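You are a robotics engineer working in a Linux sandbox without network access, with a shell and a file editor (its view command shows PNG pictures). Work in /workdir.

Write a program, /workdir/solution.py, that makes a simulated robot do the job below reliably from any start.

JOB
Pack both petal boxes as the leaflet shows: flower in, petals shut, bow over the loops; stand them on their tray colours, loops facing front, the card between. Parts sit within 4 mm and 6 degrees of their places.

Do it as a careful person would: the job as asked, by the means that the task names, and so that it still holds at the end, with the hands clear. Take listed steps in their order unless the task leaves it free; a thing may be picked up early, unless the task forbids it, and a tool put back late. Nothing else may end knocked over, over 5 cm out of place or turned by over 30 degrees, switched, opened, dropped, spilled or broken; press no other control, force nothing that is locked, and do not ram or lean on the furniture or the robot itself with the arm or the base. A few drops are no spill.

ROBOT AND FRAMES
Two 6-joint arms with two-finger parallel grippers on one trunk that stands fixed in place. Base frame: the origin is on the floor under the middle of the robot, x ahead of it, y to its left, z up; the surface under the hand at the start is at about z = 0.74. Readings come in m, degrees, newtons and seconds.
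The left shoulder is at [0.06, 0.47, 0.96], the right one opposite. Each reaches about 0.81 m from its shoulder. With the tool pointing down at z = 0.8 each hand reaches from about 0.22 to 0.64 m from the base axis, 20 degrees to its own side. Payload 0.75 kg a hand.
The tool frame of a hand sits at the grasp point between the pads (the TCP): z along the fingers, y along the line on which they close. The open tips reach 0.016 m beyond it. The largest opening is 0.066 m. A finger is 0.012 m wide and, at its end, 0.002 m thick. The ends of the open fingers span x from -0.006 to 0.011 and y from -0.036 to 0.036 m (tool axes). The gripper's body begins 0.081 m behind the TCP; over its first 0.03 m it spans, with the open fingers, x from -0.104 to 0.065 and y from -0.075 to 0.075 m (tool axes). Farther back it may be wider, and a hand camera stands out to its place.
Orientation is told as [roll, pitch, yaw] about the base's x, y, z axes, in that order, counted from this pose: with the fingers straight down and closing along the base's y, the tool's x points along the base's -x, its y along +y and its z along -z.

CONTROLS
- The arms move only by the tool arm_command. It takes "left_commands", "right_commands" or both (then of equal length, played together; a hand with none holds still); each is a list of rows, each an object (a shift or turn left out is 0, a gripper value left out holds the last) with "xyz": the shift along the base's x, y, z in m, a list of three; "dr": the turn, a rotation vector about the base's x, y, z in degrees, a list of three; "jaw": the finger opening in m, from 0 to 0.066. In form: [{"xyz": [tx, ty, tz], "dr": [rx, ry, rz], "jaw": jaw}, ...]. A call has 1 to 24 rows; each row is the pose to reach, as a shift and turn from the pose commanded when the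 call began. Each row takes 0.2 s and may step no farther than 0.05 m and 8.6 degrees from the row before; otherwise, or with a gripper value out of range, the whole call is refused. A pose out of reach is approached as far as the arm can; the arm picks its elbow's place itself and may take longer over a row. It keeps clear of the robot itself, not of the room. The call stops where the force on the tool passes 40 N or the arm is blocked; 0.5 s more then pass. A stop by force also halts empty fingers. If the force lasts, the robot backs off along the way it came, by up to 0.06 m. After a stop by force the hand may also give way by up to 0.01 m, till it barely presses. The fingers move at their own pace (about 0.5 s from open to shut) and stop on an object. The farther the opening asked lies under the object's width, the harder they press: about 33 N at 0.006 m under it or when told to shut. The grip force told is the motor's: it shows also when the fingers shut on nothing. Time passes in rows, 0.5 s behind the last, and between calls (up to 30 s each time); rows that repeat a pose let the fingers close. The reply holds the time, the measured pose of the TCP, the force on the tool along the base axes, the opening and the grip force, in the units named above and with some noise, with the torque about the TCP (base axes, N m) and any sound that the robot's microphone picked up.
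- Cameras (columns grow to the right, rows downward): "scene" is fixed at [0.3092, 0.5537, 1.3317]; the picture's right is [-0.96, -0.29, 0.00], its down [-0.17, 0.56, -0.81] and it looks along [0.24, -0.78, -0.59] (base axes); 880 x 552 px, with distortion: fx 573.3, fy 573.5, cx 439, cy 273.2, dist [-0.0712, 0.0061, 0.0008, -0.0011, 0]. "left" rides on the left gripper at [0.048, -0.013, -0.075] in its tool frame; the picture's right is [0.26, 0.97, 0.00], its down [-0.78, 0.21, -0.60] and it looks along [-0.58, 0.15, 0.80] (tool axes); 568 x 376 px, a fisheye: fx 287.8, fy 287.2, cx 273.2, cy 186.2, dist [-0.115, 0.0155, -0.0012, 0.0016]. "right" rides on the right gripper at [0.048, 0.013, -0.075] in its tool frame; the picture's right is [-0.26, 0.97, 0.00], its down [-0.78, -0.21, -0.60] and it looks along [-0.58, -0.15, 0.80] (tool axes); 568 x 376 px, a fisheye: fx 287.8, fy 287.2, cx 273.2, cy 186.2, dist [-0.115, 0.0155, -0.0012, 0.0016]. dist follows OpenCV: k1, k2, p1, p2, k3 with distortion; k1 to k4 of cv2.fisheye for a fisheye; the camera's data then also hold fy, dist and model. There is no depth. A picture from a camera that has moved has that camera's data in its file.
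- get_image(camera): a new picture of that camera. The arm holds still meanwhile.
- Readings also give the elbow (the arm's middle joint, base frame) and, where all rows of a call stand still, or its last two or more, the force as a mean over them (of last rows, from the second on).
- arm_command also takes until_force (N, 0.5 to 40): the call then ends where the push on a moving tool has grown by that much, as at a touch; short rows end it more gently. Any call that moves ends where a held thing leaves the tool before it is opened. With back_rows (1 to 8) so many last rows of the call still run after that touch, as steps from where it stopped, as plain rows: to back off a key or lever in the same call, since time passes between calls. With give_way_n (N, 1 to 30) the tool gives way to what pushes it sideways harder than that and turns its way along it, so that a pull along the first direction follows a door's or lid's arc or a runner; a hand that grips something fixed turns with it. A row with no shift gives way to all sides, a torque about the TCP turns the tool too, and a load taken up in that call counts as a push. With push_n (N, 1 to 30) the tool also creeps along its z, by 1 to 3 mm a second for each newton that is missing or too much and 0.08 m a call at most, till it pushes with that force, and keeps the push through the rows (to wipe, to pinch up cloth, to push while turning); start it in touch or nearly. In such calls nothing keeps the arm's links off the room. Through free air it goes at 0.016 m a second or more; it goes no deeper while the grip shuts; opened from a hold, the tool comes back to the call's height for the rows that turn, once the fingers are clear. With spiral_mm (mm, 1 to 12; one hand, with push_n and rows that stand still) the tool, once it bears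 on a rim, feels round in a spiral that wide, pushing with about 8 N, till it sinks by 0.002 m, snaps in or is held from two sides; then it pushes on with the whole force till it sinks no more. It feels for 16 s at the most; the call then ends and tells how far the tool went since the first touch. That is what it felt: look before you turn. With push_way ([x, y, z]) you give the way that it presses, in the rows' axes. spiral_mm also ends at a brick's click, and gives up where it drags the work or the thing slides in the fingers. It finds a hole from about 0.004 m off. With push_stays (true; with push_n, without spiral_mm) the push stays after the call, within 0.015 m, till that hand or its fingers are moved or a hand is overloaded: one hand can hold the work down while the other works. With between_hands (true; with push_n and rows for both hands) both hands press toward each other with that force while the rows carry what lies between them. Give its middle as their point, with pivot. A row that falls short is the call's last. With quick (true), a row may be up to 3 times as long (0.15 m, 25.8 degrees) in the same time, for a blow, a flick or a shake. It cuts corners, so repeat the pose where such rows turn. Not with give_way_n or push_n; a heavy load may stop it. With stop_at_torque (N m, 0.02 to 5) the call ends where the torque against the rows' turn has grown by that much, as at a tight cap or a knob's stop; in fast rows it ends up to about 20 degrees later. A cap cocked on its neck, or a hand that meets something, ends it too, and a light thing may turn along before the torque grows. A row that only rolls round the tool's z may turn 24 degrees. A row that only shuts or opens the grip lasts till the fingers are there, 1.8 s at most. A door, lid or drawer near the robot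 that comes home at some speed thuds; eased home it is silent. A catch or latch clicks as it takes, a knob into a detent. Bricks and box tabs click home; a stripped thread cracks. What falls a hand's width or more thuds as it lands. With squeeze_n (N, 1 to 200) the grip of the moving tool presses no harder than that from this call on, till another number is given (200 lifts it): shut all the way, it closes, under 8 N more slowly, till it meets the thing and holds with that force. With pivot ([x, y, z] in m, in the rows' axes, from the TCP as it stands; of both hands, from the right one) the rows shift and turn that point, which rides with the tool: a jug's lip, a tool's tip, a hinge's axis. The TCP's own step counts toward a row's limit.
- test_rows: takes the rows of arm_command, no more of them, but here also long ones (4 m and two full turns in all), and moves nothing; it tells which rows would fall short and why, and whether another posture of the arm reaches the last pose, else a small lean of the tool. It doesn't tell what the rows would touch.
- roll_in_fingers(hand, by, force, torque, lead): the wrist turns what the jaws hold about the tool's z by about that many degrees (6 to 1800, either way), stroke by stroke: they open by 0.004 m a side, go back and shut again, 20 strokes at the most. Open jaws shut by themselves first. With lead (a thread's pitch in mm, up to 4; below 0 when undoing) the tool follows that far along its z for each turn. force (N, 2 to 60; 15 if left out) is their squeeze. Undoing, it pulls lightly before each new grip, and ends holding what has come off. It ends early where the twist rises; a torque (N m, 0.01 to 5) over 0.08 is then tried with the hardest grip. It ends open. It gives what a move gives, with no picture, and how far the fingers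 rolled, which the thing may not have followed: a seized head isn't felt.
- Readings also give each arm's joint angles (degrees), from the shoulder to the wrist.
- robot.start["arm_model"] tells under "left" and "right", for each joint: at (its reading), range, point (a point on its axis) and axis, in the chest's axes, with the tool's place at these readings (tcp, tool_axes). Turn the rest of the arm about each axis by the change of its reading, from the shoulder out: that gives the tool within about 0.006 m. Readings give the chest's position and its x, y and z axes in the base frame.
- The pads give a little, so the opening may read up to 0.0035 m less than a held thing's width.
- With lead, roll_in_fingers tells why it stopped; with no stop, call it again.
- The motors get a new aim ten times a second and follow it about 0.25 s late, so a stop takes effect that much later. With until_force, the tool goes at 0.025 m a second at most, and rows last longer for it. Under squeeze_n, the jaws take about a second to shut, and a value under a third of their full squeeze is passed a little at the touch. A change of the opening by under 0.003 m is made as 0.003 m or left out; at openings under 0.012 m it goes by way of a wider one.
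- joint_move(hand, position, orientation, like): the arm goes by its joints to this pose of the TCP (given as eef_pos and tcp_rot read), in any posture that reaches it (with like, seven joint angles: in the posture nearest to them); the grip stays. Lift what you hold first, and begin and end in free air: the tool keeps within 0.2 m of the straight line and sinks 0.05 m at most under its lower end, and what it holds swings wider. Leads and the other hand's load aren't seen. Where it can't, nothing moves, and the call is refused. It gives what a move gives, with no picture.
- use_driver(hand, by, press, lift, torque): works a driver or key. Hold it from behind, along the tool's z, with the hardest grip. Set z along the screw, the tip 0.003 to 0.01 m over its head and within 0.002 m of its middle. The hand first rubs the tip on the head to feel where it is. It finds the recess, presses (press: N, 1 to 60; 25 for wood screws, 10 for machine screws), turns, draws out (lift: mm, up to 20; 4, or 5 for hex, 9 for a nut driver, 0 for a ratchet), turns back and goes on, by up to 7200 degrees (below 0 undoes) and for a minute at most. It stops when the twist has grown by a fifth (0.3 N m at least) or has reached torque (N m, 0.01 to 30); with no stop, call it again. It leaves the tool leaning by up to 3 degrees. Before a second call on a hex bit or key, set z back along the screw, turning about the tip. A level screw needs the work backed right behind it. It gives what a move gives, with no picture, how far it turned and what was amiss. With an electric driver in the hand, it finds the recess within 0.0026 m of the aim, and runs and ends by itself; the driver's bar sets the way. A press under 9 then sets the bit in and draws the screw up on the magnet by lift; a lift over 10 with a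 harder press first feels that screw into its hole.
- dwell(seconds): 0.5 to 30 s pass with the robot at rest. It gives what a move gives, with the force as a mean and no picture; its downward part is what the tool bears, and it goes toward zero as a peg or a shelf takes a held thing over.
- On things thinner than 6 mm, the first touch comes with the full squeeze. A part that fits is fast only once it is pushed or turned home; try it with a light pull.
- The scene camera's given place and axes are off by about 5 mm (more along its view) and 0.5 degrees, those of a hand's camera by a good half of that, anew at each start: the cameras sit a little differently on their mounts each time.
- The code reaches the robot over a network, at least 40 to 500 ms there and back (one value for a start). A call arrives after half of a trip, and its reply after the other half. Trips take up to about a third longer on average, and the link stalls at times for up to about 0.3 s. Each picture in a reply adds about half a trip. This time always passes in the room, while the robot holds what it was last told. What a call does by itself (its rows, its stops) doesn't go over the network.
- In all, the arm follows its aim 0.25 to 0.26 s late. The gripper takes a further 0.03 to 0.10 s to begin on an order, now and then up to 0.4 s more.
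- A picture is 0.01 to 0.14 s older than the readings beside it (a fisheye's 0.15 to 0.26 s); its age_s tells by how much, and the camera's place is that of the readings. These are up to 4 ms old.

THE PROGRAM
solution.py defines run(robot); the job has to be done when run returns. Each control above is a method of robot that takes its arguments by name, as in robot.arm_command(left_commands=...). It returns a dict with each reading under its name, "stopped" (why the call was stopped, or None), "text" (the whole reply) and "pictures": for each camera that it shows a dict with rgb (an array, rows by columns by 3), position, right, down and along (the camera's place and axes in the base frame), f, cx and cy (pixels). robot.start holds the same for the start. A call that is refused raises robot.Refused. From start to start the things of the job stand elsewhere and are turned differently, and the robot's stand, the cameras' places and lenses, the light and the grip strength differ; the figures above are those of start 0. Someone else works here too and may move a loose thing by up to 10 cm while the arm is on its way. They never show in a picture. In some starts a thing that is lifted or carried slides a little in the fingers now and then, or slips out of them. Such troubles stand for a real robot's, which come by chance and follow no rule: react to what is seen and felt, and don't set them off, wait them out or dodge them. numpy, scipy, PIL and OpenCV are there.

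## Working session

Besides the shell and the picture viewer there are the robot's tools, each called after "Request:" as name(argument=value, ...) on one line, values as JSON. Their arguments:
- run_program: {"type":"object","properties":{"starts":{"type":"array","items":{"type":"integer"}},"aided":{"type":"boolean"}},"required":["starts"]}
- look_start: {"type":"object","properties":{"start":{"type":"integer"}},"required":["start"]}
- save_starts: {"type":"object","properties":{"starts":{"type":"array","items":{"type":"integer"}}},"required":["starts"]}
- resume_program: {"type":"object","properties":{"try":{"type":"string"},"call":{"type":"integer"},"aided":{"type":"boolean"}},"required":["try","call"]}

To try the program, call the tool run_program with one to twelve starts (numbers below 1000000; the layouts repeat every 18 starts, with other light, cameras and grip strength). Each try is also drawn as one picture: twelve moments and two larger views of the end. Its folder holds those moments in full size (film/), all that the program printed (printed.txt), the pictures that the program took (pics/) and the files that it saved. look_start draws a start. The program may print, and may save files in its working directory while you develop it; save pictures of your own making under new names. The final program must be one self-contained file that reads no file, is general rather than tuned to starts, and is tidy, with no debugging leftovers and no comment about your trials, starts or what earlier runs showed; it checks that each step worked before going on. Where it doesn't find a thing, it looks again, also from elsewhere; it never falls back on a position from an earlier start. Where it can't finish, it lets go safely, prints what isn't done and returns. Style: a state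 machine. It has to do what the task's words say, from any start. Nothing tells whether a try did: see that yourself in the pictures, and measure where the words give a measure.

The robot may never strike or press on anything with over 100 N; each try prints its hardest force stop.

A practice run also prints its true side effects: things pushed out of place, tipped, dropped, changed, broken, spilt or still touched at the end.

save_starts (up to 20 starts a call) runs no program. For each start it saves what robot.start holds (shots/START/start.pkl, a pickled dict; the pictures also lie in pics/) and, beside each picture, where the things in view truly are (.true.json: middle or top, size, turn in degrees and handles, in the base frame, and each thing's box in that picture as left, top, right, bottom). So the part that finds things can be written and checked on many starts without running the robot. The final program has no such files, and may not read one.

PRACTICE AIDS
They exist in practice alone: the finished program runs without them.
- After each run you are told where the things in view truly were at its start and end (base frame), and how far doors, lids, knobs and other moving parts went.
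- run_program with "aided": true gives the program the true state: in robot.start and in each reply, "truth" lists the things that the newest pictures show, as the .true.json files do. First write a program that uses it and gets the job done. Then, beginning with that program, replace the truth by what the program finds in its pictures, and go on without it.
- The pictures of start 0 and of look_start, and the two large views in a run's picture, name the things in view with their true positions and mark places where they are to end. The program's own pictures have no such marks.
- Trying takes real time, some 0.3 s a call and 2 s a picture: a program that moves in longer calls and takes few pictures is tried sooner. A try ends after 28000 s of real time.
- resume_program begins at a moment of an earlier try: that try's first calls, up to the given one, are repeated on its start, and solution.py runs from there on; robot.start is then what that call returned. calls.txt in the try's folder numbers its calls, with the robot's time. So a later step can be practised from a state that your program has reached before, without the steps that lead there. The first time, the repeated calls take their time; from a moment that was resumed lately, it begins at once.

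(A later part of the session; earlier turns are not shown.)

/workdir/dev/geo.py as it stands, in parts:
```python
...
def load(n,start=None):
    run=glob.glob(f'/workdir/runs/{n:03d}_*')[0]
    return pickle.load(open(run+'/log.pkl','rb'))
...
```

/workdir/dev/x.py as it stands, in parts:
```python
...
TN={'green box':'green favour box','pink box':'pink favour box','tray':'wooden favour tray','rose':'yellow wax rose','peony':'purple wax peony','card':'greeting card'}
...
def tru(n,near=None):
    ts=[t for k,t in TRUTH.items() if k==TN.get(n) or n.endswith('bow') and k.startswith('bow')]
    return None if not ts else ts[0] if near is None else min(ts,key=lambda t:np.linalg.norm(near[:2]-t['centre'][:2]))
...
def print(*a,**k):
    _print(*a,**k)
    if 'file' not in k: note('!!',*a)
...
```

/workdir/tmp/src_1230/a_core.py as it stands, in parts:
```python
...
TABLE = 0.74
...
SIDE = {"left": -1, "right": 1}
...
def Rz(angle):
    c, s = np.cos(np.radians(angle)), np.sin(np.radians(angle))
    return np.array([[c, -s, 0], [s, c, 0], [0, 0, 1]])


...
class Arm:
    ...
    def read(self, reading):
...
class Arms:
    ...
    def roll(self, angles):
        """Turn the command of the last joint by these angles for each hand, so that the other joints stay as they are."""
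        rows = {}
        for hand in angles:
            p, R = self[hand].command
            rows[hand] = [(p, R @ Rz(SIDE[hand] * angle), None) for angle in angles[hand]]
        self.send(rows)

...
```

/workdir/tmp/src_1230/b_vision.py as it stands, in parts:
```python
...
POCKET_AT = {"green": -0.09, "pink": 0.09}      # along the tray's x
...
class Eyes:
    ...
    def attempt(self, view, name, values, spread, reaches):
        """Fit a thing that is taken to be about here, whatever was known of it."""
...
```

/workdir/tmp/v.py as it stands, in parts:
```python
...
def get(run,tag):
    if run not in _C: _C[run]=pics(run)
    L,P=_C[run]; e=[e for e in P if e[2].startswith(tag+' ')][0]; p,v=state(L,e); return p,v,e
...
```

```bash
cd /workdir; sed -n 296,446p src/b_vision.py; cat dev/x.py; cat dev/all.py; cat tmp/v.py; cat mk.sh
```

```text
    A box's further values are its petals' angles; the card's is the depth to which it is sunk in a slot.
    """
    kind, (p, R) = kind_of(name), frame(values)
    if kind == "tray":
        parts = {colour + " felt": hollow(x, [POCKET_HALF] * 2, POCKET_FLOOR, POCKET_RIM, R.T @ (eye - p))
                 for colour, x in POCKET_AT.items()}
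        parts["slot"] = SLOT
    elif kind == "box":
        parts = {name.split()[0]: box_shape(values[6:])}
    elif kind == "card":
        parts = {"grey": card_shape(values[6])}
    else:
        parts = {"bow": BOW} if kind == "bow" else {name: FLOWERS[name]}
    return {colour: placed(shape, p, R) for colour, shape in parts.items()}


# ---------------------------------------------------------------- the fingers, seen by their own camera

# The corners of a finger's end in the tool frame, with y counted from its pad.
FINGER = np.array([[8.79, 0, 15.9], [-1.34, 0, 15.88], [-22.31, 5.33, -48], [9.07, 1.86, 14.13], [20.41, 23.05, -39.5]]) / 1000


def finger_edges(width):
    """Points on the outlines of both fingers, their tangents, and a point inside the finger for each."""
    lines = ((*FINGER[0:2], np.linspace(0.25, 0.75, 5)), (*FINGER[1:3], np.linspace(0.06, 0.6, 16)),
             (*FINGER[3:5], np.linspace(0.06, 0.7, 16)))
    side = np.array([0, width / 2, 0])
    points = np.vstack([a + (b - a) * t[:, None] for a, b, t in lines]) + side
    tangents = np.vstack([np.tile(b - a, (len(t), 1)) for a, b, t in lines])
    inner = np.tile(side + [0.004, 0.005, -0.008], (len(points), 1))
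    return [np.vstack([part, part * [1, -1, 1]]) for part in (points, tangents, inner)]


def mounted(hand, mount):
    return HAND_CAMERA[hand][0] + mount[:3], turn(mount[3:]) @ HAND_CAMERA[hand][1]


def find_mount(view):
    """How the camera sits on its hand, from the outline of the open fingers."""
    spread = np.array([0.003] * 3 + [0.25] * 3)
    points, tangents, inner = finger_edges(view.width)
    z = np.zeros(6)
    for reach in (25, 20, 12, 8, 5, 3, 3):
        pose = mounted(view.camera, z * spread)
        uv, n = view.normals(points, tangents, pose)
        n *= np.sign(((uv - view.lens.project(inner, pose)) * n).sum(1))[:, None]
        k = np.arange(-reach - 2, reach + 3.0)
        red = sample(view.rgb[..., 0], uv[:, None] + n[:, None] * k[:, None])
        rise = (red[:, 4:] + red[:, 3:-1] - red[:, 1:-3] - red[:, :-4]) / 2 * (red[:, :-4] < 95)
        good = rise.max(1) > 30
        edge = view.refine(uv + n * k[2:-2][rise.argmax(1)][:, None], n)

        def misses(z):
            return ((view.lens.project(points, mounted(view.camera, z * spread)) - edge) * n).sum(1)[good]
        r = misses(z)
        J = np.transpose([(misses(z + 1e-3 * e) - r) / 1e-3 for e in np.eye(6)])
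        w = 1 / (max(reach / 3, 0.7) ** 2 + r * r)
        z = z - np.linalg.solve((J.T * w) @ J + np.eye(6), (J.T * w) @ r + z)
    return z * spread, int((np.abs(r) < 0.7).sum())


# ---------------------------------------------------------------- the gaps between petals, seen from close by

def petal_rim(profile, heights, k, angle, beside):
    """Points, in the box's frame, on that edge of petal k which meets the petal beside it."""
    origin, axes = petal_frame(k, angle)
    return origin + (CubicSpline(profile[:, 2], profile)(heights) * [1, 1 if (beside - k) % 4 == 1 else -1, 1]) @ axes.T


def across(uv, outward):
    """The normals of curves in a picture."""
    along = np.gradient(uv, axis=-2)
    n = along[..., ::-1] * [1, -1] / np.linalg.norm(along, axis=-1, keepdims=True)
    return n * np.sign((n * outward).sum(-1, keepdims=True))


def brightening(image, uv, normals):
    return sample(image, uv + 1.3 * normals) - sample(image, uv - 1.3 * normals)


def fit_loop_petal(view, pose, colour, box, near, covered):
    """The box's values at which the edges of its near loop petal fit the picture, or None."""
    rims = np.array([petal_rim(LOOP_EDGE, np.linspace(0.018, 0.048, 31), near, 0, k) for k in (1, 3)])
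    spread, z = np.r_[0.0015, 0.0015, 0.002, 1.5, np.zeros(6)], np.zeros(10)
    light, bright, petal = view.light.astype(np.float32), view.rgb.sum(-1), view.mask(colour).astype(np.float32)

    def seen(z):
        p, R = frame(box + z * spread)
        return view.lens.project(p + rims @ R.T, pose)
    for reach in (20, 12, 6, 3, 3):
        uv, k = seen(z), np.arange(-reach, reach + 0.1, 0.5)
        n, uv = across(uv, uv - uv[::-1]).reshape(-1, 1, 2), uv.reshape(-1, 1, 2)
        line = uv + n * k[:, None]
        fall = -brightening(bright, line, n) * ((brightening(light, line, n) < -0.3) & (sample(petal, line - 4 * n) > 0.5)
                                                & (sample(covered, line) == 0))
        good, n = fall.max(1) > 50, n[:, 0]
        edge = view.refine(uv[:, 0] + n * k[fall.argmax(1)][:, None], n)

        def misses(z):
            return ((seen(z).reshape(-1, 2) - edge) * n).sum(1)[good]
        for _ in range(3):
            r = misses(z)
            J = np.transpose([(misses(z + 1e-3 * e) - r) / 1e-3 for e in np.eye(10)])
            w = 0.25 / (max(reach / 5, 0.5) ** 2 + r * r)
            z = z - np.linalg.solve((J.T * w) @ J + np.eye(10), (J.T * w) @ r + z)
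    good[good] = np.abs(r) < 1
    return box + z * spread if good.reshape(2, -1).sum(1).min() >= 10 else None


def gauge(view, pose, colour, box):
    """A box's values with its side petals' angles, from the dark gaps beside the near loop petal; or None."""
    near = 0 if (pose[0] - box[:3]) @ frame(box)[1][:, 0] > 0 else 2
    covered = cv2.dilate(solid(view.mask("bow"), 4).astype(np.float32), np.ones((7, 7), np.uint8))
    box = fit_loop_petal(view, pose, colour, box, near, covered)
    if box is None:
        return None
    (p, R), angles = frame(box), np.arange(1.5, 20, 0.1)
    for k in (1, 3):
        rims = np.array([petal_rim(SIDE_EDGE, np.linspace(0.023, 0.041, 19), k, angle, near) for angle in angles])
        uv = view.lens.project(p + rims @ R.T, pose)
        free, motion = sample(covered, uv) == 0, np.gradient(uv, angles, axis=0)
        n = across(uv, motion)
        rises = np.clip(brightening(view.light.astype(np.float32), uv, n), -0.5, 0.5) * free
        rise = rises.sum(1) / np.maximum(free.sum(1), 8)
        peaks = [i for i in range(1, len(rise)) if rise[i] == rise[max(0, i - 10):i + 11].max() > max(0.07, 0.4 * rise.max())]
        if not peaks:
            return None
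        i = peaks[0]
        off, lever = ((view.refine(uv[i], n[i]) - uv[i]) * n[i]).sum(1), (motion[i] * n[i]).sum(1)
        weight = np.maximum(rises[i], 0) ** 2 * lever
        box[6 + k] = angles[i] + (weight @ off) / (weight @ lever) + CARDBOARD[int((pose[0] - p) @ R[:, 1] * (2 - k) > 0)]
    return box


# ---------------------------------------------------------------- finding things in a picture

def on_work_area(p):
    return 0.19 < p[0] < 0.72 and abs(p[1]) < 0.56


def blobs(view, pose, colour, z):
    """Patches of a colour, largest first, as (place at the height z, area in pixels)."""
    _, _, stats, middles = cv2.connectedComponentsWithStats(solid(view.mask(colour), 2).astype(np.uint8))
    found = [(on_level(pose, view.lens.rays(middle), z), area) for middle, area in zip(middles[1:], stats[1:, 4]) if area > 12]
    return sorted((blob for blob in found if on_work_area(blob[0])), key=lambda blob: -blob[1])[:8]


def overlay(view, pose, quads, worth):
    """How well a silhouette fits the picture at its best shift (0 to 1), and that shift in pixels."""
    image = view.draw(quads, pose)
    x, y, width, height = cv2.boundingRect(image)


# ---- development harness
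import pickle,traceback,time,sys
np.set_printoptions(precision=2,suppress=True,linewidth=200)
LOG=[]; TRUTH={}; MISS=[]
TN={'green box':'green favour box','pink box':'pink favour box','tray':'wooden favour tray','rose':'yellow wax rose','peony':'purple wax peony','card':'greeting card'}
def _truth(r):
    bows=[t for t in r.get('truth',[]) or [] if t['name']=='ribbon bow']
    for t in r.get('truth',[]) or []:
        if t['name']!='ribbon bow': TRUTH[t['name']]=t
    if len(bows)==2: TRUTH['bow0'],TRUTH['bow1']=bows
    elif bows:
        t=bows[0]; ks=[k for k in TRUTH if k.startswith('bow')]; d=[np.linalg.norm(np.array(TRUTH[k]['centre'])-t['centre']) for k in ks]
        TRUTH[ks[int(np.argmin(d))] if len(ks)==2 or (d and min(d)<0.01) else 'bow%d'%len(ks)]=t
class Spy:
    def __init__(s,robot):
        s.r=robot; s.start=robot.start; s.Refused=robot.Refused; s.last=robot.start; s.n=0; _truth(robot.start); s.p=None
        LOG.append(('start',{k:v for k,v in robot.start.items() if k!='text'}))
    def __getattr__(s,name):
        f=getattr(s.r,name)
        def call(**kw):
            r=f(**kw); s.n+=1; _truth(r)
            if name=='get_image':
                pic=dict(r['pictures'][kw['camera']]); pic['rgb']=cv2.imencode('.jpg',pic['rgb'],[1,97,cv2.IMWRITE_JPEG_SAMPLING_FACTOR,cv2.IMWRITE_JPEG_SAMPLING_FACTOR_444])[1]
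                w=s.p.world; LOG.append(('pic',kw['camera'],'c%d %s'%(s.n,sys._getframe(2).f_code.co_name),pic,{k:v for k,v in s.last.items() if k not in('pictures','text','truth')},dict(TRUTH),(dict(w.at),w.x.copy(),w.P.copy(),dict(s.p.eyes.sightings),set(s.p.eyes.loose),s.p.holding and tuple(s.p.holding[:2])+(tuple(s.p.holding[2]),s.p.holding[3]))))
            elif 'left_eef_pos' in r:
                s.last=r; LOG.append(('move',{k:v for k,v in r.items() if k not in('pictures','text')},name,kw,s.n))
                extra={k:v for k,v in r.items() if k not in s.start and 'allow a turn' not in k and 'mean force' not in k and k not in('truth','stopped')}
                if extra or r['stopped']: note('  call',s.n,'stopped',r['stopped'],extra)
            return r
        return call
def note(*a): print(*a,file=open('notes.txt','a'))
def tru(n,near=None):
    ts=[t for k,t in TRUTH.items() if k==TN.get(n) or n.endswith('bow') and k.startswith('bow')]
    return None if not ts else ts[0] if near is None else min(ts,key=lambda t:np.linalg.norm(near[:2]-t['centre'][:2]))
def petals(col):
    x=TRUTH[col+' favour box']; out=[None]*4
    for n in ('left','right','front loop','back loop'):
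        t=TRUTH.get(f'{col} box {n} petal')
        if t: out[int(round((heading(np.subtract(t['pivot'],x['centre']))-x['yaw'])/90))%4]=t['now']
    return out
def tinfo(n,v):
    t=tru(n,v)
    if t is None: return ''
    return 'true %s yaw %.1f tilt %.1f %s'%(np.round(np.multiply(t['centre'],1e3)).astype(int),t['yaw'],t.get('tilt',0),petals(n.split()[0]) if 'box' in n else '')
def watch(p):
    spy=p.robot; spy.p=p; acc=p.eyes.accept; fit=p.world.fit
    def fit2(view,name,start,reaches):
        f=fit(view,name,start,reaches); v=f.x[p.world.at[name]]
        if sys._getframe(2).f_code.co_name!='take_in' and sys._getframe(3).f_code.co_name!='take_in':
            note(f'  c{spy.n} {view.camera[0]} {name}: fit {f.fitting*100:.0f} sight {f.in_sight*100:.0f} sur {f.surprise:.0f}',np.round(np.r_[v[:3]*1e3,v[3:]],1),tinfo(name,v))
        return f
    p.world.fit=fit2
    play=p.arms.play
    def play2(plans,free=True,**o):
        r=play(plans,free,**o)
        for h,pl in plans.items(): MISS.append((spy.n,h,free,len(pl),tip_of(p.arms[h].pose)-tip_of(forward(h,pl[-1][0])),p.arms[h].q+p.arms[h].offset-pl[-1][0]))
        return r
    p.arms.play=play2
JOB=[None]
def dump(p,tag):
    d={k:v for k,v in p.__dict__.items() if k not in('robot','arms','eyes','world','last_view','holding')}
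    j=JOB[0]; enc=lambda t:(t.state.name,t.colour)
    pickle.dump((d,p.world.at,p.world.x,p.world.P,p.eyes.sightings,p.eyes.loose,p.eyes.wood,{h:(a.command,a.learnt) for h,a in p.arms.arm.items()},dict(TRUTH),p.robot.n,(enc(j.task),[enc(t) for t in j.done]),p.eyes.fallen),open('s%d.pkl'%p.robot.n,'wb'))
    note('== call',p.robot.n,'t %.0f'%p.robot.last['time_s'],'real %.0f'%(time.time()-T0),tag)
def undump(p,fn):
    D=pickle.load(open(fn,'rb'))
    d,p.world.at,p.world.x,p.world.P,p.eyes.sightings,p.eyes.loose,p.eyes.wood,A,T,p.robot.n=D[:10]; p.__dict__.update(d); p.holding=None
    TRUTH.update(T); p.eyes.uncalibrated=set(); p.eyes.fallen=D[11] if len(D)>11 else set()
    for h in A: p.arms[h].command,p.arms[h].learnt=A[h]; p.arms[h].offset=p.world.offset(h)
    if len(D)>10: dec=lambda t:Task(State[t[0]],t[1]); JOB[0].task=dec(D[10][0]); JOB[0].done=set(map(dec,D[10][1]))
T0=time.time(); _print=print
def print(*a,**k):
    _print(*a,**k)
    if 'file' not in k: note('!!',*a)
def verdict():
    try:
        t=TRUTH['wooden favour tray']; R=Rz(t['yaw']); rel=lambda x,o:np.round((np.subtract(x['centre'],o)@R)[:2]*1e3).astype(int).tolist()
        out=['tray %s %d'%(t['centre'][:2],t['yaw'])]
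        for c,f in FLOWER_OF.items():
            b=TRUTH[c+' favour box']; fl=TRUTH[TN[f]]; bw=tru('bow',np.array(b['centre']))
            out.append('%s %s z%d yaw %d tilt %d %s fl %s z%d t%d bow %s z%d y%d t%d'%(c[0],rel(b,t['centre']+R@[POCKET_AT[c],0,0]),b['centre'][2]*1e3-740,wrap(b['yaw']-t['yaw']-90,180),b['tilt'],petals(c),rel(fl,b['centre']),round((fl['centre'][2]-b['centre'][2])*1e3),fl['tilt'],rel(bw,b['centre']),round((bw['centre'][2]-b['centre'][2])*1e3),wrap(bw['yaw']-b['yaw'],180),bw['tilt']))
        k=TRUTH['greeting card']; out.append('card %s z%d y%d t%d'%(rel(k,t['centre']),round(k['centre'][2]*1e3-740),wrap(k['yaw']-t['yaw'],180),k['tilt']))
        return ' | '.join(out)
    except Exception as e: return repr(e)
def drive(p,until=None,most=5):
    j=JOB[0]
    while j.task.state is not State.END and j.task!=until and sum(j.failures.values())<most:
        t=j.task; j.step(); dump(p,'%s %s -> %s'%(t.state.name,t.colour or '',j.task.state.name))
    p.eyes.view('scene'); note('END',verdict())
def run(robot):
    JOB[0]=Job(Spy(robot)); p=JOB[0].packer; watch(p)
    try: main(p)
    except Exception: note(traceback.format_exc()); _print(traceback.format_exc()[-400:])
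    finally: pickle.dump(LOG,open('log.pkl','wb')); pickle.dump(MISS,open('miss.pkl','wb'))
def peek(p,tag,cam='scene'):
    if cam: p.eyes.view(cam)
    t=TRUTH['wooden favour tray']
    note(tag,'t %.0f'%p.robot.last['time_s'],'tray',t['centre'][:2],t['yaw'],*[(c[0],TRUTH[c+' favour box']['yaw'],petals(c)) for c in ('green','pink')])
def petals_as(col,yaw):
    x=TRUTH[col+' favour box']; out=[None]*4
    for n in ('left','right','front loop','back loop'):
        t=TRUTH.get(f'{col} box {n} petal')
        if t: out[int(round((heading(np.subtract(t['pivot'],x['centre']))-yaw)/90))%4]=t['now']
    return out
_sp=Packer.side_petals
def _sp2(p,colour):
    r=_sp(p,colour); v=p.world[colour+' box']; h=p.hand_of(colour)
    if TRUTH:
        t=TRUTH['wooden favour tray']; b=TRUTH[colour+' favour box']
        note('  G c%d t%.0f'%(p.robot.n,p.robot.last['time_s']),colour[0],r if r is None else np.round(r,1),'true',petals_as(colour,v[3]),'yaw',b['yaw'],'%.1f'%v[3],'tray',t['centre'][:2],t['yaw'],'hand',np.round(p.arms[h].pose[0]*1e3,1),'card',TRUTH.get('greeting card',{}).get('tilt'),'fl',np.round(np.subtract(TRUTH[TN[FLOWER_OF[colour]]]['centre'],b['centre'])[:2]*1e3))
    else: note('  G c%d'%p.robot.n,colour[0],r if r is None else np.round(r,1))
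    return r
Packer.side_petals=_sp2
def main(p): drive(p)
exec(open('/workdir/tmp/pre.py').read())
_C={}
def get(run,tag):
    if run not in _C: _C[run]=pics(run)
    L,P=_C[run]; e=[e for e in P if e[2].startswith(tag+' ')][0]; p,v=state(L,e); return p,v,e
def draw(im,v,n,val,pose,col=(0,0,255)):
    for s in looks_of(n,val,pose[0]).values():
        m=v.draw(s[0],pose,1)>127; cv2.drawContours(im,cv2.findContours(m.astype(np.uint8),cv2.RETR_LIST,cv2.CHAIN_APPROX_NONE)[0],-1,col,1)
def grid(ims,n):
    ims=[cv2.resize(i,ims[0].shape[1::-1]) for i in ims]; ims+=[ims[0]*0]*(-len(ims)%n); cv2.imwrite('/workdir/tmp/s.png',np.vstack([np.hstack(ims[i:i+n]) for i in range(0,len(ims),n)]))
#!/bin/bash
# ./mk.sh dev/eN.py -> experiment ; ./mk.sh -> final
cd /workdir
if [ -n "$1" ]; then cat src/*.py dev/x.py "$@" > solution.py; else cat src/*.py > solution.py; fi
python3 -c "import ast;ast.parse(open('solution.py').read())"
```

```bash
cd /workdir; cp -r src tmp/src_1325; cat tmp/pre.py | head -40; cat tmp/ed.py; grep -n "c290\|c303\|c28[0-9] " runs/064_start148/notes.txt | cut -c1-260 | head -30; grep -n "c154\|c163\|c14[0-9] " runs/064_start157/notes.txt | cut -c1-260 | head -30
```

```text
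import sys,pickle,time,glob; sys.path.insert(0,'/workdir/dev')
for _f in sorted(glob.glob('/workdir/src/*.py')): exec(compile(open(_f).read(),_f,'exec'))
np.set_printoptions(precision=2,suppress=True,linewidth=200)
from sheet import sheet,rundir
TN={'green box':'green favour box','pink box':'pink favour box','tray':'wooden favour tray','rose':'yellow wax rose','peony':'purple wax peony','card':'greeting card'}
def tru(T,n,near):
    ts=[t for k,t in T.items() if k==TN.get(n) or n.endswith('bow') and k.startswith('bow')]
    return min(ts,key=lambda t:np.linalg.norm(near[:2]-t['centre'][:2])) if ts else None
def terr(T,n,v):
    t=tru(T,n,v)
    if t is None: return '?'
    e=(v[:2]-t['centre'][:2])*1e3
    return '%.0f,%.0f'%tuple(e)+('' if n in FLOWERS else '/%.0f'%wrap(v[3]-t['yaw'],180))
class FakeRobot:
    def __init__(s,start): s.start=start
def crop(v,n,val,pose,size=240,pad=1.35):
    shapes=looks_of(n,val,pose[0]); uv=np.vstack([v.lens.project(s[1],pose) for s in shapes.values()]); c=(uv.min(0)+uv.max(0))/2; r=max(np.ptp(uv,axis=0).max()/2*pad,8); k=size/2/r
    M=np.array([[k,0,size/2-k*c[0]],[0,k,size/2-k*c[1]]]); im=cv2.warpAffine(np.ascontiguousarray(v.rgb[...,::-1]).astype(np.uint8),M,(size,size),flags=cv2.INTER_CUBIC)
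    for s in shapes.values():
        m=cv2.warpAffine(v.draw(s[0],pose,4),np.array([[k/4,0,M[0,2]-k*.375],[0,k/4,M[1,2]-k*.375]]),(size,size))>127
        cv2.drawContours(im,cv2.findContours(m.astype(np.uint8),cv2.RETR_LIST,cv2.CHAIN_APPROX_NONE)[0],-1,(0,0,255),1)
    return im
def pics(run):
    L=pickle.load(open(rundir(run)+'/log.pkl','rb')); out=[]
    for e in L:
        if e[0]=='pic':
            if e[3]['rgb'].ndim<3: e[3]['rgb']=cv2.imdecode(e[3]['rgb'],1)
            out.append(e)
    return L,out
_LENS={}
def state(L,e):
    """a Packer as it was when picture e was taken, and the view"""
    st=dict(L[0][1]); p=Packer(FakeRobot(st)); p.arms.take(e[4]); at,x,P,si,lo,ho=e[6]
    p.world.at,p.world.x,p.world.P,p.eyes.sightings,p.eyes.loose,p.holding=dict(at),x.copy(),P.copy(),dict(si),set(lo),ho
    p.eyes.uncalibrated=set(); p.eyes.lenses=_LENS.setdefault(id(L),{})
    for h in SIDE: p.arms[h].offset=p.world.offset(h)
    return p,p.eyes.view(e[1],e[3])
PAL=np.array([(90,140,190),(150,230,150),(200,170,250),(40,110,20),(110,30,200),(160,30,110),(0,220,230),(0,200,0),(220,220,220),(0,120,160)],np.uint8)
def classes(v): k=PAL[v.kind]; k[v.dark]=0; return k
def bgr(v): return np.ascontiguousarray(v.rgb[...,::-1]).astype(np.uint8)
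class Ed:
    def __init__(s,fn): s.fn='/workdir/src/'+fn; s.s=open(s.fn).read()
    def __call__(s,a,b):
        assert s.s.count(a)==1,(s.s.count(a),a)
        s.s=s.s.replace(a,b); open(s.fn,'w').write(s.s)
    def between(s,a,b,new):
        i=s.s.index(a); j=s.s.index(b,i+1) if b else len(s.s)
        s.s=s.s[:i]+new+s.s[j:]; open(s.fn,'w').write(s.s)
61:  c284 r pink box: fit 95 sight 99 sur 2 [333.3 -89.8 748.9  89.9  -0.3   0.   13.2  25.6  22.9  18.2] true [332 -87 750] yaw 90.0 tilt 1.0 [12.7, 25.0, 22.7, 17.3]
62:  c284 r pink box: fit 96 sight 99 sur 6 [333.3 -89.7 749.8  89.9  -0.3  -0.1  13.2  25.5  22.7  18.3] true [332 -87 750] yaw 90.0 tilt 1.0 [12.7, 25.0, 22.7, 17.3]
63:  c284 r pink box: fit 17 sight 96 sur 0 [332.9 -90.3 755.4  90.   -0.   -0.1  55.   52.2  53.7  54.2] true [332 -87 750] yaw 90.0 tilt 1.0 [12.7, 25.0, 22.7, 17.3]
65:  c287 r pink box: fit 93 sight 99 sur 0 [333.2 -89.7 749.9  89.9  -0.4  -0.   13.1  25.3  22.8  18.3] true [332 -87 750] yaw 90.0 tilt 1.0 [12.7, 25.0, 22.7, 17.3]
66:  c290 l green box: fit 54 sight 89 sur 6 [335.5  89.4 748.8 -89.8   0.3  -0.3   8.5  13.7  26.8  17.2] true [331  91 746] yaw -90.0 tilt 0.0 [4.2, 12.8, 16.7, 17.5]
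67:  c290 l green box: fit 36 sight 94 sur 2 [334.9  89.7 749.  -90.7   0.3  -0.3  10.2  16.2  27.8  24. ] true [331  91 746] yaw -90.0 tilt 0.0 [4.2, 12.8, 16.7, 17.5]
68:  c290 l green box: fit 57 sight 89 sur 6 [336.3  89.6 748.7 -89.3   0.2  -0.3   8.9  13.8  29.1  17.1] true [331  91 746] yaw -90.0 tilt 0.0 [4.2, 12.8, 16.7, 17.5]
76:  c303 l green box: fit 54 sight 84 sur 4 [335.4  89.4 748.9 -89.7   0.4  -0.3   7.8  13.7  29.8  16.5] true [331  91 746] yaw -90.0 tilt 0.0 [4.2, 12.8, 16.7, 17.5]
77:  c303 l green box: fit 37 sight 91 sur 1 [335.   89.7 748.9 -90.5   0.3  -0.3  10.4  15.8  29.3  24. ] true [331  91 746] yaw -90.0 tilt 0.0 [4.2, 12.8, 16.7, 17.5]
78:  c303 l green box: fit 55 sight 85 sur 4 [336.2  89.1 748.8 -89.3   0.3  -0.4   7.4  13.7  30.3  17. ] true [331  91 746] yaw -90.0 tilt 0.0 [4.2, 12.8, 16.7, 17.5]
26:  c143 l green box: fit 99 sight 79 sur 1 [333.1  89.2 759.8 -90.4   0.1   2.7  68.   77.3  56.8  68.1] true [334  82 757] yaw -91.0 tilt 3.0 [68.1, 76.1, 56.1, 68.5]
27:  c143 l rose: fit 96 sight 100 sur 0 [332.2  89.4 761.1   0.1   0.2  -0. ] true [333  83 772] yaw 113.0 tilt 3.0 
29:  c146 l green box: fit 98 sight 95 sur 1 [333.7  88.7 759.8 -90.5  -0.1   2.7  68.   76.4  57.2  69.3] true [334  82 757] yaw -91.0 tilt 3.0 [68.1, 76.1, 56.1, 68.5]
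30:  c154 l green box: fit 50 sight 99 sur 5 [335.1  87.7 748.6 -90.7   0.    0.3   8.3  27.5  20.9  23.9] true [336  81 752] yaw -91.0 tilt 8.0 [7.6, 21.3, 20.3, 59.6]
31:  c154 l green box: fit 47 sight 97 sur 7 [333.   87.6 751.2 -91.4  -0.1   0.1   8.3  31.9  34.5  36.1] true [336  81 752] yaw -91.0 tilt 8.0 [7.6, 21.3, 20.3, 59.6]
32:  c154 l green box: fit 31 sight 87 sur 1 [333.8  88.  755.3 -90.9   0.2   0.3  55.   53.9  55.2  51.1] true [336  81 752] yaw -91.0 tilt 8.0 [7.6, 21.3, 20.3, 59.6]
39:  c163 l green box: fit 22 sight 92 sur 2 [334.7  88.3 759.8 -90.7  -0.2   2.6  68.   76.   57.2  68.7] true [336  81 752] yaw -91.0 tilt 8.0 [7.6, 21.3, 20.3, 59.6]
40:  c163 l green box: fit 23 sight 92 sur 2 [334.7  88.3 759.8 -90.8  -0.2   2.6  68.   76.   57.2  68.8] true [336  81 752] yaw -91.0 tilt 8.0 [7.6, 21.3, 20.3, 59.6]
41:  c163 l green box: fit 28 sight 93 sur 2 [341.2  86.8 759.7 -89.5  -0.2   2.8  68.   76.1  57.3  62.8] true [336  81 752] yaw -91.0 tilt 8.0 [7.6, 21.3, 20.3, 59.6]
```

```bash
cd /workdir; cat > tmp/t_fb.py <<'EOF'
exec(open('/workdir/tmp/v.py').read())
def guesses(box):
    g=[[*box[:2],TABLE+z,box[3],0,0,*[a]*4] for z,a in ((0.006,12),(0.009,20),(0.012,36),(0.015,55),(0.0165,70))]
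    g+=[[*box[:2],TABLE+0.012,box[3],*(Rz(box[3]+90*k)@[0,8,0])[:2],*np.roll([15,18,58,18],k)] for k in range(4)]
    return g
for run,tag,n in (('64:148','c290','green box'),('64:148','c303','green box'),('64:157','c154','green box'),('64:157','c163','green box'),('64:148','c284','pink box')):
    p,v,e=get(run,tag); t=tru(e[5],n,p.world[n]); print(run,tag,t['centre'],t['tilt'])
    t0=time.time()
    for g in guesses(p.world[n]):
        f=p.eyes.attempt(v,n,np.array(g),np.array([0.002,0.002,0.0015,2,1.5,1.5,9,9,9,9]),(20,12,8,5,3,3)); x=f.x[p.world.at[n]]
        print('   %.0f %.0f %.0f'%(f.fitting*100,f.in_sight*100,f.surprise),np.round(np.r_[x[:3]*1e3,x[3:]],1))
    print(time.time()-t0)
EOF
python3 tmp/t_fb.py
```

```text
64:148 c290 [0.331, 0.091, 0.746] 0
   94 80 2 [335.4  89.6 746.1 -89.4   0.3  -0.1   7.7  13.4  16.1  17.7]
   84 86 3 [335.4  89.5 748.7 -89.7   0.2   0.    8.5  13.5  15.2  16.7]
   5 98 1 [334.9  89.1 751.9 -90.9   0.2  -0.1  36.   36.   29.1  36. ]
   6 88 0 [335.2  89.7 755.  -91.3  -0.2   0.1  54.9  54.7  56.1  54.2]
   4 90 0 [335.1  90.1 756.5 -90.8  -0.1  -0.1  70.   69.4  70.8  69.9]
   44 90 3 [335.7  90.  751.5 -90.4   7.6  -0.3   5.8  12.1  58.4  17. ]
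   38 93 2 [334.1  89.4 751.7 -90.5   0.2   7.6  10.2  12.5  13.5  58. ]
   68 80 1 [335.3  88.8 752.  -90.7  -7.3   0.1  58.   12.7   9.1  15. ]
   38 93 2 [335.7  89.8 751.9 -90.7  -0.1  -7.8  11.6  58.   12.7  10.5]
0.2805180549621582
64:148 c303 [0.331, 0.091, 0.746] 0
   93 77 1 [335.3  89.6 746.2 -89.7   0.2  -0.    7.8  13.8  15.9  17.3]
   81 83 3 [335.2  89.4 748.9 -90.2   0.1   0.4   8.6  13.9  15.1  15.9]
   5 95 1 [334.8  89.1 751.9 -90.8   0.1  -0.1  36.   36.   29.1  36. ]
   4 86 0 [335.6  89.9 755.  -91.2  -0.    0.   55.   54.8  55.7  54.8]
   5 89 0 [335.3  89.8 756.6 -91.6  -0.1   0.1  69.9  70.   70.2  69.2]
   44 90 3 [335.9  90.  751.6 -90.4   7.7  -0.2   5.8  10.7  59.1  18. ]
   40 91 3 [334.   89.5 751.7 -90.2   0.2   7.4  10.8  13.8  13.2  58. ]
   63 78 1 [335.1  88.8 752.  -90.7  -7.2   0.7  58.   13.9   9.1  14.1]
   39 92 2 [335.4  89.5 751.7 -90.3  -0.1  -7.8  10.7  58.   14.4   9.3]
0.2808830738067627
64:157 c154 [0.336, 0.081, 0.752] 8
   37 97 3 [335.2  87.8 745.9 -91.3   0.7  -0.2   6.   17.6  14.   16.6]
   54 99 5 [335.5  88.2 748.6 -90.9   0.2   0.3   8.5  27.2  21.   28.3]
   41 96 4 [333.1  88.2 752.4 -92.2  -0.    0.2  36.   32.1  33.9  49.6]
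   32 90 1 [334.8  88.4 755.7 -90.9   0.1   0.3  55.   52.5  54.3  52.9]
   31 88 5 [335.4  88.4 756.9 -90.5   0.1   0.6  70.1  68.6  69.5  54.5]
   44 93 4 [334.2  89.2 751.9 -90.2   7.4   0.1   5.8  29.5  58.2  27.2]
   94 99 3 [334.7  88.3 752.6 -91.1   0.3   7.8   8.3  21.7  20.5  60.5]
   32 96 5 [335.3  86.6 751.7 -91.2  -7.3  -0.1  58.   27.3  17.3  26.6]
   30 98 2 [334.1  88.5 752.  -90.5  -0.2  -7.5  10.1  60.1  20.3  22.1]
0.28560590744018555
64:157 c163 [0.336, 0.081, 0.752] 8
   35 95 3 [334.6  87.8 745.8 -91.1   0.6  -0.3   5.6  20.8  13.5  16.3]
   51 99 6 [335.   87.9 748.5 -91.    0.4   0.6   8.7  26.7  21.   30.4]
   47 93 4 [333.5  88.  752.1 -92.3   0.1   0.   36.   31.7  33.8  49.1]
   33 90 1 [334.6  88.3 755.3 -90.8   0.1   0.2  55.   53.5  54.6  53.5]
   33 91 5 [334.9  88.3 756.6 -90.4   0.    0.4  70.   68.3  69.   54.5]
   43 94 4 [334.2  88.6 751.8 -90.4   7.7   0.2   5.5  29.3  59.5  28.6]
   97 99 3 [334.3  88.1 752.  -91.2   0.3   7.8   9.2  21.5  20.4  60.2]
   32 98 5 [334.8  87.2 751.7 -91.3  -7.5   0.2  58.   26.   17.2  27.7]
   30 99 3 [334.1  88.2 752.  -90.8   0.   -7.6   9.9  60.1  20.2  24.9]
0.2767617702484131
64:148 c284 [0.332, -0.087, 0.75] 1
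   75 98 4 [333.5 -89.9 747.4  90.   -0.3  -0.1  13.3  26.3  12.5  18.4]
   96 98 1 [333.5 -89.6 749.5  89.8  -0.3  -0.   13.2  25.7  22.7  18.1]
   65 98 13 [333.3 -89.4 751.2  89.8   0.1  -0.4  13.3  24.5  41.1  18.8]
   16 94 0 [332.8 -90.2 755.4  90.3   0.   -0.1  54.8  52.4  53.9  54.1]
   14 97 0 [332.9 -90.2 756.8  90.2   0.    0.2  69.8  67.6  69.8  69.5]
   59 100 3 [332.9 -91.  751.4  90.   -7.3  -0.2  10.2  24.1  48.3  19. ]
   49 96 2 [334.8 -89.6 752.2  90.2  -0.1  -7.3  13.8  21.8  21.6  58. ]
   79 95 3 [333.8 -88.2 752.9  89.3   6.4  -0.3  58.   24.7  17.6  16.7]
   50 99 1 [332.1 -90.  752.   89.9  -0.2   7.8  14.4  54.9  21.4  14.2]
0.2787041664123535
```

```bash
cd /workdir; cat tmp/a5.py; cat tmp/a2.py; cat tmp/a6.py; ls runs | sed 's/_start.*//' | uniq -c | tail -15
```

```text
exec(open('/workdir/tmp/v.py').read())
import re,os
for d in sorted(glob.glob('/workdir/runs/058_*')+glob.glob('/workdir/runs/059_*')+glob.glob('/workdir/runs/064_*')):
    L=pickle.load(open(d+'/log.pkl','rb')); notes=open(d+'/notes.txt').read()
    ends=[(int(m[1]),m[2],m[3]) for m in re.finditer(r'== call (\d+) t \d+ real \d+ (\w+) (\w*) ->',notes)]
    out=[]
    P=[e for e in L if e[0]=='pic']
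    for i,(n,s,c) in enumerate(ends):
        if s=='SET_OUT':
            a=ends[i-1][0]; es=[e for e in P if a<int(e[2].split()[0][1:])<=n]
            f=''
            for e in es[2::3]:
                T=e[5]; t=T[TN['tray']]; b=T[TN[c+' box']]; pk=np.array(t['centre'])+Rz(t['yaw'])@[POCKET_AT[c],0,0]
                f+=' (%.0f,%.0f z%.0f y%.0f)'%(*((b['centre']-pk)[:2]*1e3),b['centre'][2]*1e3-740,wrap(b['yaw']-t['yaw'],180))
            t0=es[0][5][TN['tray']]; t1=es[-1][5][TN['tray']]
            out.append('%s n%d%s tray moved %s'%(c[0],len(es),f,np.round(np.subtract(t1['centre'],t0['centre'])[:2]*1e3).astype(int)))
    print(d[-12:],' | '.join(out))
exec(open('/workdir/tmp/v.py').read())
import re
for r in sys.argv[1:]:
    L=pickle.load(open(rundir(r)+'/log.pkl','rb')); marks={int(m.group(1)):m.group(2) for m in re.finditer(r'== call (\d+) t \d+ real \d+ (\w+ ?\w*)',open(rundir(r)+'/notes.txt').read())}
    T={}; out={'green':[],'pink':[]}; last={}
    for e in L:
        if e[0]=='move': T.update({t['name']:t for t in e[1].get('truth',[])}); n=e[4]
        elif e[0]=='pic': T.update(e[5]); n=int(e[2].split()[0][1:])
        else: continue
        for c,f in FLOWER_OF.items():
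            if TN[f] in T and c+' favour box' in T:
                d=np.round(np.subtract(T[TN[f]]['centre'],T[c+' favour box']['centre'])*1e3).astype(int)
                if np.abs(d[:2]).max()<9 and n in marks and marks[n].split()[0] in('FLOWER','SINK','SHUT','STAND','RESHUT','TIGHTEN') and (len(marks[n].split())<2 or marks[n].split()[1]==c): out[c].append('%s(%d,%d)'%(marks[n].split()[0][:5],d[0],d[1]))
    for c in out: print(r,c,' '.join(out[c]))
exec(open('/workdir/tmp/v.py').read())
import re,os
for d in sorted(sum([glob.glob('/workdir/runs/%s_*'%r) for r in sys.argv[1:]],[])):
    L=pickle.load(open(d+'/log.pkl','rb')); notes=open(d+'/notes.txt').read(); M=pickle.load(open(d+'/miss.pkl','rb'))
    ends=[(int(m[1]),m[2],m[3]) for m in re.finditer(r'== call (\d+) t \d+ real \d+ (\w+) (\w*) ->',notes)]
    T={}; H={}
    for e in L:
        if e[0]=='move': T=dict(T); T.update({t['name']:t for t in e[1].get('truth',[])}); H[e[4]]=T
    out=[]
    for i,(n,s,c) in enumerate(ends):
        if s=='STAND':
            a=ends[i-1][0]
            for m in M:
                if a<m[0]<=n and not m[2] and 7<=m[3]<=9:
                    def st(k):
                        T=H[k]; t=T[TN['tray']]; c=[c for c in POCKET_AT if (np.array(t['centre'])+Rz(t['yaw'])@[POCKET_AT[c],0,0])[1]*SIDE[m[1]]<0][0]
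                        b=T[TN[c+' box']]; pk=np.array(t['centre'])+Rz(t['yaw'])@[POCKET_AT[c],0,0]
                        return '(%2.0f,%2.0f z%2.0f y%2.0f t%.0f)'%(*((b['centre']-pk)[:2]*1e3),b['centre'][2]*1e3-740,wrap(b['yaw']-t['yaw'],90),b['tilt'])
                    f=re.findall(r'c(\d+) %s \w+ box: fit (\d+) sight (\d+) sur \d+ \[ *(\S+) +\S+ +(-\S+)'%m[1][0],notes); f=[x for x in f if m[0]-9<int(x[0])<m[0] and -60<float(x[4])]
                    out.append('%s %s>%s miss %s fit %s'%(m[1][0],st(m[0]-1),st(m[0]),np.round(m[4]*1e3,1),f and f[-1][1]))
    print(d[-12:],' | '.join(out))
      1 051
      6 052
      1 053
      1 054
      1 055
      1 056
      1 057
      6 058
      9 059
      1 060
      1 061
      1 062
      1 063
      9 064
      1 065
```

```bash
cd /workdir; python3 tmp/a6.py 058 059 064 | cut -c1-220
```

```text
058_start115 l (-1, 0 z26 y 0 t0)>(-1, 0 z 6 y 0 t0) miss [ 0.1 -0.1  0.8] fit 42 | r (-2,-1 z26 y 1 t1)>(-1,-2 z 7 y 0 t1) miss [ 1.1 -0.5  0.4] fit 32
058_start116 l ( 0,-1 z25 y-1 t1)>( 0,-1 z 6 y-1 t1) miss [ 0.4 -0.6  1.2] fit 45 | r (-3,-2 z25 y 1 t1)>(-2,-2 z 6 y 1 t0) miss [1.  0.1 0.5] fit 37
058_start118 l ( 1, 1 z25 y-1 t1)>(-0, 1 z 6 y-1 t0) miss [ 0.5 -0.7  0.9] fit 44 | r (-5,-1 z23 y 1 t1)>(-6, 1 z12 y 0 t12) miss [2.8 0.  5. ] fit 50
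058_start122 l (-1,-2 z25 y 0 t0)>(-1,-2 z 6 y 0 t0) miss [ 1.2 -0.8  0.7] fit 33 | r (-2,-0 z25 y 0 t2)>(-2,-0 z 6 y 0 t0) miss [ 0.2 -0.5  0.7] fit 63
058_start124 l (-1, 2 z25 y-1 t1)>(-0, 1 z 6 y 0 t0) miss [ 0.3 -0.1  0.7] fit 45 | r (-2,-0 z25 y 1 t0)>(-2, 1 z 6 y 1 t0) miss [0.1 0.7 0.8] fit 52
058_start125 l ( 0, 0 z25 y-1 t0)>( 0, 1 z 6 y-1 t0) miss [0.3 0.3 1.1] fit 46 | r (-3, 0 z25 y 0 t1)>(-2, 0 z 6 y 0 t0) miss [ 0.4 -0.5  0.6] fit 53
059_start126 l (-1, 1 z25 y-1 t0)>(-0, 1 z 6 y-1 t0) miss [ 0.5 -0.   1. ] fit 21 | r (-3,-0 z25 y 0 t1)>(-2, 1 z 6 y 0 t0) miss [0.5 0.8 1.9] fit 51
059_start127 l (-1, 1 z24 y-1 t0)>(-1, 2 z 6 y-1 t1) miss [-0.6  0.9  0.7] fit 34 | r (-1, 1 z26 y 0 t1)>(-2, 0 z 6 y 0 t0) miss [-0.2 -0.3  0.4] fit 67
059_start128 l (-1, 0 z26 y 0 t1)>(-1, 1 z 6 y 0 t0) miss [0.2 0.7 0.8] fit 37 | r (-2,-2 z26 y 1 t1)>(-1,-1 z 7 y 2 t0) miss [ 0.1 -0.  -0.1] fit 39
059_start129 l (-2, 1 z26 y 0 t1)>(-3, 2 z 6 y 0 t0) miss [-0.3  0.8  0.5] fit 24 | r (-2, 1 z26 y 0 t0)>(-1, 1 z 8 y 0 t3) miss [ 1.5 -0.1  0.8] fit 63
059_start135 l (-1,-1 z25 y 0 t0)>(-1,-1 z 6 y 0 t0) miss [-0.2 -0.   0.9] fit 40 | r (-2, 0 z25 y 0 t1)>(-1, 1 z 6 y 0 t0) miss [0.2 0.9 1.3] fit 60
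059_start136 l ( 0,-1 z24 y-1 t1)>(-1,-1 z 6 y-1 t0) miss [ 0.  -0.5  1.7] fit 51 | r (-1,-3 z26 y 0 t1)>(-3,-3 z 7 y 0 t1) miss [-1.9  0.7  0. ] fit 41
059_start137 r (-0,-0 z24 y 1 t1)>(-0, 1 z 7 y 1 t1) miss [0.7 0.  1.4] fit 50 | l (-1,-1 z26 y-1 t1)>(-1, 0 z 6 y-1 t0) miss [ 0.1 -0.4  0.8] fit 26
059_start139 l (-3, 0 z25 y 0 t1)>(-2, 0 z 7 y-1 t0) miss [ 0.3 -0.3  1.1] fit 32 | r (-2, 1 z24 y 0 t1)>(-1, 2 z 6 y 0 t0) miss [0.2 0.9 1.4] fit 58
059_start141 l (-1, 0 z25 y 0 t1)>(-0,-1 z 6 y 0 t0) miss [ 0.7 -0.9  0.6] fit 42
064_start144 l (-0, 0 z26 y-1 t1)>(-0,-1 z 6 y-1 t0) miss [ 0.3 -0.9  1. ] fit 40 | r (-3, 1 z27 y 0 t1)>(-3,-0 z 7 y 0 t1) miss [ 0.1 -0.6  0.8] fit 61
064_start145 l ( 0, 0 z24 y-1 t2)>( 0,-1 z 7 y-1 t1) miss [ 0.4 -1.   1.9] fit 64 | r (-2, 0 z26 y 0 t1)>(-1, 0 z 6 y 0 t0) miss [0.5 0.3 0.1] fit 60
064_start146 l ( 0, 1 z24 y-1 t1)>( 1, 1 z 6 y 0 t0) miss [ 0.9 -0.3  1.1] fit 59 | r (-1, 1 z23 y 0 t1)>( 1, 2 z 6 y 0 t0) miss [0.1 1.3 3.1] fit 73
064_start147 l (-1, 2 z25 y 0 t0)>(-1, 2 z 6 y 0 t0) miss [0.1 0.4 0.5] fit 38 | r (-0, 1 z25 y 0 t1)>(-0,-0 z 6 y 0 t0) miss [-0.2  0.5  1.2] fit 51
064_start148 
064_start149 l (-6,-3 z25 y 0 t0)>(-9,-2 z12 y 1 t13) miss [2.9 1.7 4.4] fit 33 | r (-3, 1 z26 y 2 t0)>(-1, 2 z 9 y 1 t5) miss [ 1.8 -0.2  2.7] fit 69
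064_start150 l (-2, 0 z25 y 0 t0)>(-1,-2 z 7 y 0 t0) miss [ 0.6 -1.5  1.6] fit 47 | r (-0, 1 z25 y 0 t1)>(-1,-1 z 7 y 0 t1) miss [-0.3 -2.   1.2] fit 60
064_start157 
064_start159 l (-0, 1 z26 y 0 t0)>(-1, 0 z 7 y 0 t1) miss [-0.  -0.9  0.6] fit 30 | r (-1, 2 z26 y 0 t1)>(-1, 2 z 6 y 0 t1) miss [0.2 0.4 1.1] fit 51
```

```bash
cd /workdir; cat > tmp/a8.py <<'EOF'
exec(open('/workdir/tmp/v.py').read())
import re,os
A={'left':[],'right':[]}
for d in sorted(sum([glob.glob('/workdir/runs/%s_*'%r) for r in sys.argv[1:]],[])):
    L=pickle.load(open(d+'/log.pkl','rb')); notes=open(d+'/notes.txt').read(); M=pickle.load(open(d+'/miss.pkl','rb'))
    ends=[(int(m[1]),m[2],m[3]) for m in re.finditer(r'== call (\d+) t \d+ real \d+ (\w+) (\w*) ->',notes)]
    T={}; H={}; K={}
    for e in L:
        if e[0]=='move': T=dict(T); T.update({t['name']:t for t in e[1].get('truth',[])}); H[e[4]]=T; K[e[4]]=e[3]
    for i,(n,s,c) in enumerate(ends):
        if s=='STAND':
            a=ends[i-1][0]
            pin=[k for k in K if a<k<=n and K[k].get('squeeze_n')==3]
            if not pin: continue
            for m in M:
                if a<m[0]<=n and not m[2] and 7<=m[3]<=9:
                    def st(k):
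                        while k not in H: k-=1
                        T=H[k]; t=T[TN['tray']]; c=[c for c in POCKET_AT if (np.array(t['centre'])+Rz(t['yaw'])@[POCKET_AT[c],0,0])[1]*SIDE[m[1]]<0][0]
                        b=T[TN[c+' box']]; pk=np.array(t['centre'])+Rz(t['yaw'])@[POCKET_AT[c],0,0]
                        return np.r_[(b['centre']-pk)[:2],pk[:2]]*1e3
                    g=[k for k in K if pin[0]<k<m[0] and K[k].get('squeeze_n')==8 and m[1]+'_commands' in K[k]][-1]
                    r=[st(pin[0]-1),st(pin[0]),st(g),st(g+1),st(m[0]-1)]
                    A[m[1]].append(np.r_[np.ravel([x[:2] for x in r]),r[-1][2:]-r[0][2:]])
for h in A: print(h,len(A[h]),'before pinch, pinched, gripped, turned, hover, pocket moved\n',np.median(A[h],0),'\n',np.mean(A[h],0),'\n',np.std(A[h],0))
EOF
python3 tmp/a8.py 058 059 064
cat > tmp/a9.py <<'EOF'
exec(open('/workdir/tmp/v.py').read())
import re,os
for d in sorted(sum([glob.glob('/workdir/runs/%s_*'%r) for r in sys.argv[1:]],[])):
    notes=open(d+'/notes.txt').read(); M=pickle.load(open(d+'/miss.pkl','rb'))
    ends=[(int(m[1]),m[2],m[3]) for m in re.finditer(r'== call (\d+) t \d+ real \d+ (\w+) (\w*) ->',notes)]
    print(d[-12:],[np.round(m[4]*1e3,1).tolist() for i,(n,s,c) in enumerate(ends) if s=='BOW' for m in M if ends[i-1][0]<m[0]<=n and not m[2] and m[3]>=8])
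EOF
python3 tmp/a9.py 058 059 064
```

```text
058_start115 [[-0.3, -0.6, 2.0], [1.1, 0.1, 1.1]]
058_start116 [[0.4, -1.3, 2.1], [-0.1, 0.1, 2.0]]
058_start118 [[0.7, -0.4, 2.3], [0.1, -0.1, 1.1]]
058_start122 [[0.1, -1.4, 3.0], [-0.3, 0.3, 1.2]]
058_start124 [[0.3, 1.0, 2.0], [0.8, 0.4, 0.8]]
058_start125 [[1.2, -0.7, 2.1], [-0.4, 0.3, 1.4]]
059_start126 [[0.4, -0.8, 2.7], [0.7, 1.3, 2.9]]
059_start127 [[0.5, -0.8, 2.1], [1.0, 0.7, 1.4]]
059_start128 [[0.2, 0.4, 1.8], [-0.6, 0.7, 1.4]]
059_start129 [[0.2, -0.5, 2.1], [-1.0, 1.6, 1.3]]
059_start135 [[0.5, -1.0, 1.6], [-0.3, 1.8, 2.3]]
059_start136 [[0.5, -3.1, 1.1], [-1.2, -1.3, 1.7]]
059_start137 [[0.9, 0.4, 1.9], [0.0, -0.5, 2.0]]
059_start139 [[0.2, -0.6, 2.2], [0.5, 1.2, 1.0]]
059_start141 [[-0.2, -0.6, 2.4], [-0.2, 0.3, 2.0]]
064_start144 [[0.9, -0.5, 2.6], [0.0, 0.6, 1.4]]
064_start145 [[0.1, -1.6, 1.6], [-0.2, 0.7, 1.8]]
064_start146 [[0.4, -0.0, 2.1], [0.2, 0.1, 1.1]]
064_start147 [[-0.4, 0.0, 1.0], [-0.5, 0.6, 1.8]]
064_start148 []
064_start149 [[-0.4, -1.0, 2.2], [0.1, -0.1, 1.7]]
064_start150 [[0.7, -0.5, 3.2], [0.7, 0.6, 1.0]]
064_start157 []
064_start159 [[0.6, -0.3, 2.6], [-0.1, 0.5, 1.9]]Traceback (most recent call last):
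  File "/workdir/tmp/a8.py", line 22, in <module>
    g=[k for k in K if pin[0]<k<m[0] and K[k].get('squeeze_n')==8 and m[1]+'_commands' in K[k]][-1]
      ~~~~~~~~~~~~~~~~~~~~~~~~~~~~~~~~~~~~~~~~~~~~~~~~~~~~~~~~~~~~~~~~~~~~~~~~~~~~~~~~~~~~~~~~~^^^^
IndexError: list index out of range
```

```bash
cd /workdir; sed -i "s/g=\[k for k in K if pin\[0\]<k<m\[0\] and K\[k\].get('squeeze_n')==8 and m\[1\]+'_commands' in K\[k\]\]\[-1\]/g=[k for k in K if pin[0]<k<m[0] and K[k].get('squeeze_n')==8 and m[1]+'_commands' in K[k]]\n                    if not g: continue\n                    g=g[-1]/" tmp/a8.py; python3 tmp/a8.py 058 059 064
```

```text
left 7 before pinch, pinched, gripped, turned, hover, pocket moved
 [-0.14  0.01  0.43  0.01  0.43  0.01 -0.43  0.01 -0.43  0.01  0.    0.  ] 
 [-0.06  0.02  0.35  0.19  0.21  0.19 -0.94 -0.38 -1.22  0.19  0.59 -0.17] 
 [0.86 0.52 0.83 0.34 0.59 0.34 2.25 1.85 2.14 1.4  1.89 0.41]
right 7 before pinch, pinched, gripped, turned, hover, pocket moved
 [ 0.   -0.01  0.   -0.01  0.57  0.    0.14 -0.01 -1.43  0.99  0.    0.  ] 
 [ 0.06 -0.02 -0.21  0.1   0.51  0.38 -0.49  0.24 -1.49  0.95 -0.31 -0.12] 
 [0.76 0.02 0.79 0.28 0.85 0.47 1.19 0.83 0.89 0.52 0.48 0.29]
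```

```bash
cd /workdir; grep -n "== call\|!!" runs/064_start149/notes.txt | tail -12; cat tmp/tr2.py
```

```text
82:== call 319 t 542 real 779 STAND  -> RECOVER
83:== call 327 t 559 real 797 RECOVER  -> SURVEY
84:== call 328 t 559 real 799 SURVEY  -> CLEAR
85:== call 328 t 559 real 799 CLEAR  -> FETCH_TRAY
86:== call 328 t 559 real 799 FETCH_TRAY  -> SEAT
87:== call 328 t 559 real 799 SEAT  -> STAND
100:== call 352 t 599 real 863 STAND  -> CARD
110:== call 453 t 716 real 1036 CARD  -> UPRIGHT
116:== call 457 t 725 real 1046 UPRIGHT  -> TIGHTEN
131:== call 488 t 771 real 1110 TIGHTEN  -> CHECK
137:== call 492 t 781 real 1120 CHECK  -> FINISH
138:== call 498 t 792 real 1129 FINISH  -> END
exec(open('/workdir/tmp/v.py').read())
r,a,b=sys.argv[1],int(sys.argv[2]),int(sys.argv[3]); cols=sys.argv[4:] or ['green','pink']
L=pickle.load(open(rundir(r)+'/log.pkl','rb')); T={}; last=None
for e in L:
    if e[0]=='move': T.update({t['name']:t for t in e[1].get('truth',[])}); n=e[4]
    elif e[0]=='pic': T.update(e[5]); continue
    else: continue
    if a<=n<=b and e[2]!='dwell':
        t=T[TN['tray']]; s=''; g=lambda v:'(%.0f,%.0f,%.0f)'%tuple(np.multiply(v,1e3)); kw=e[3]
        for c in cols:
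            f=FLOWER_OF[c]; bx=T[c+' favour box']; pk=np.array(t['centre'])+Rz(t['yaw'])@[POCKET_AT[c],0,-0.009]; h='left' if pk[1]>0 else 'right'
            pet=[T.get(f'{c} box {k} petal',{}).get('now',-1) for k in ('left','right','front loop','back loop')]
            k=kw.get(h+'_commands') or []
            s+=' | %s b%s y%.0f t%.0f f%s %s h%s y%.0f w%.1f F%.0f n%d'%(c[0],g(bx['centre']-pk),bx['yaw'],bx['tilt'],g(np.subtract(T[TN[f]]['centre'],bx['centre'])),np.round(pet).astype(int),g(np.array(e[1][h+'_eef_pos'])-pk),e[1][h+'_tcp_rot'][2],e[1][h+'_gripper_width']*1e3,e[1][h+'_wrist_force'][2],len(k))
        print(n,s,kw.get('squeeze_n',''),'STOP' if e[1]['stopped'] else '')
```

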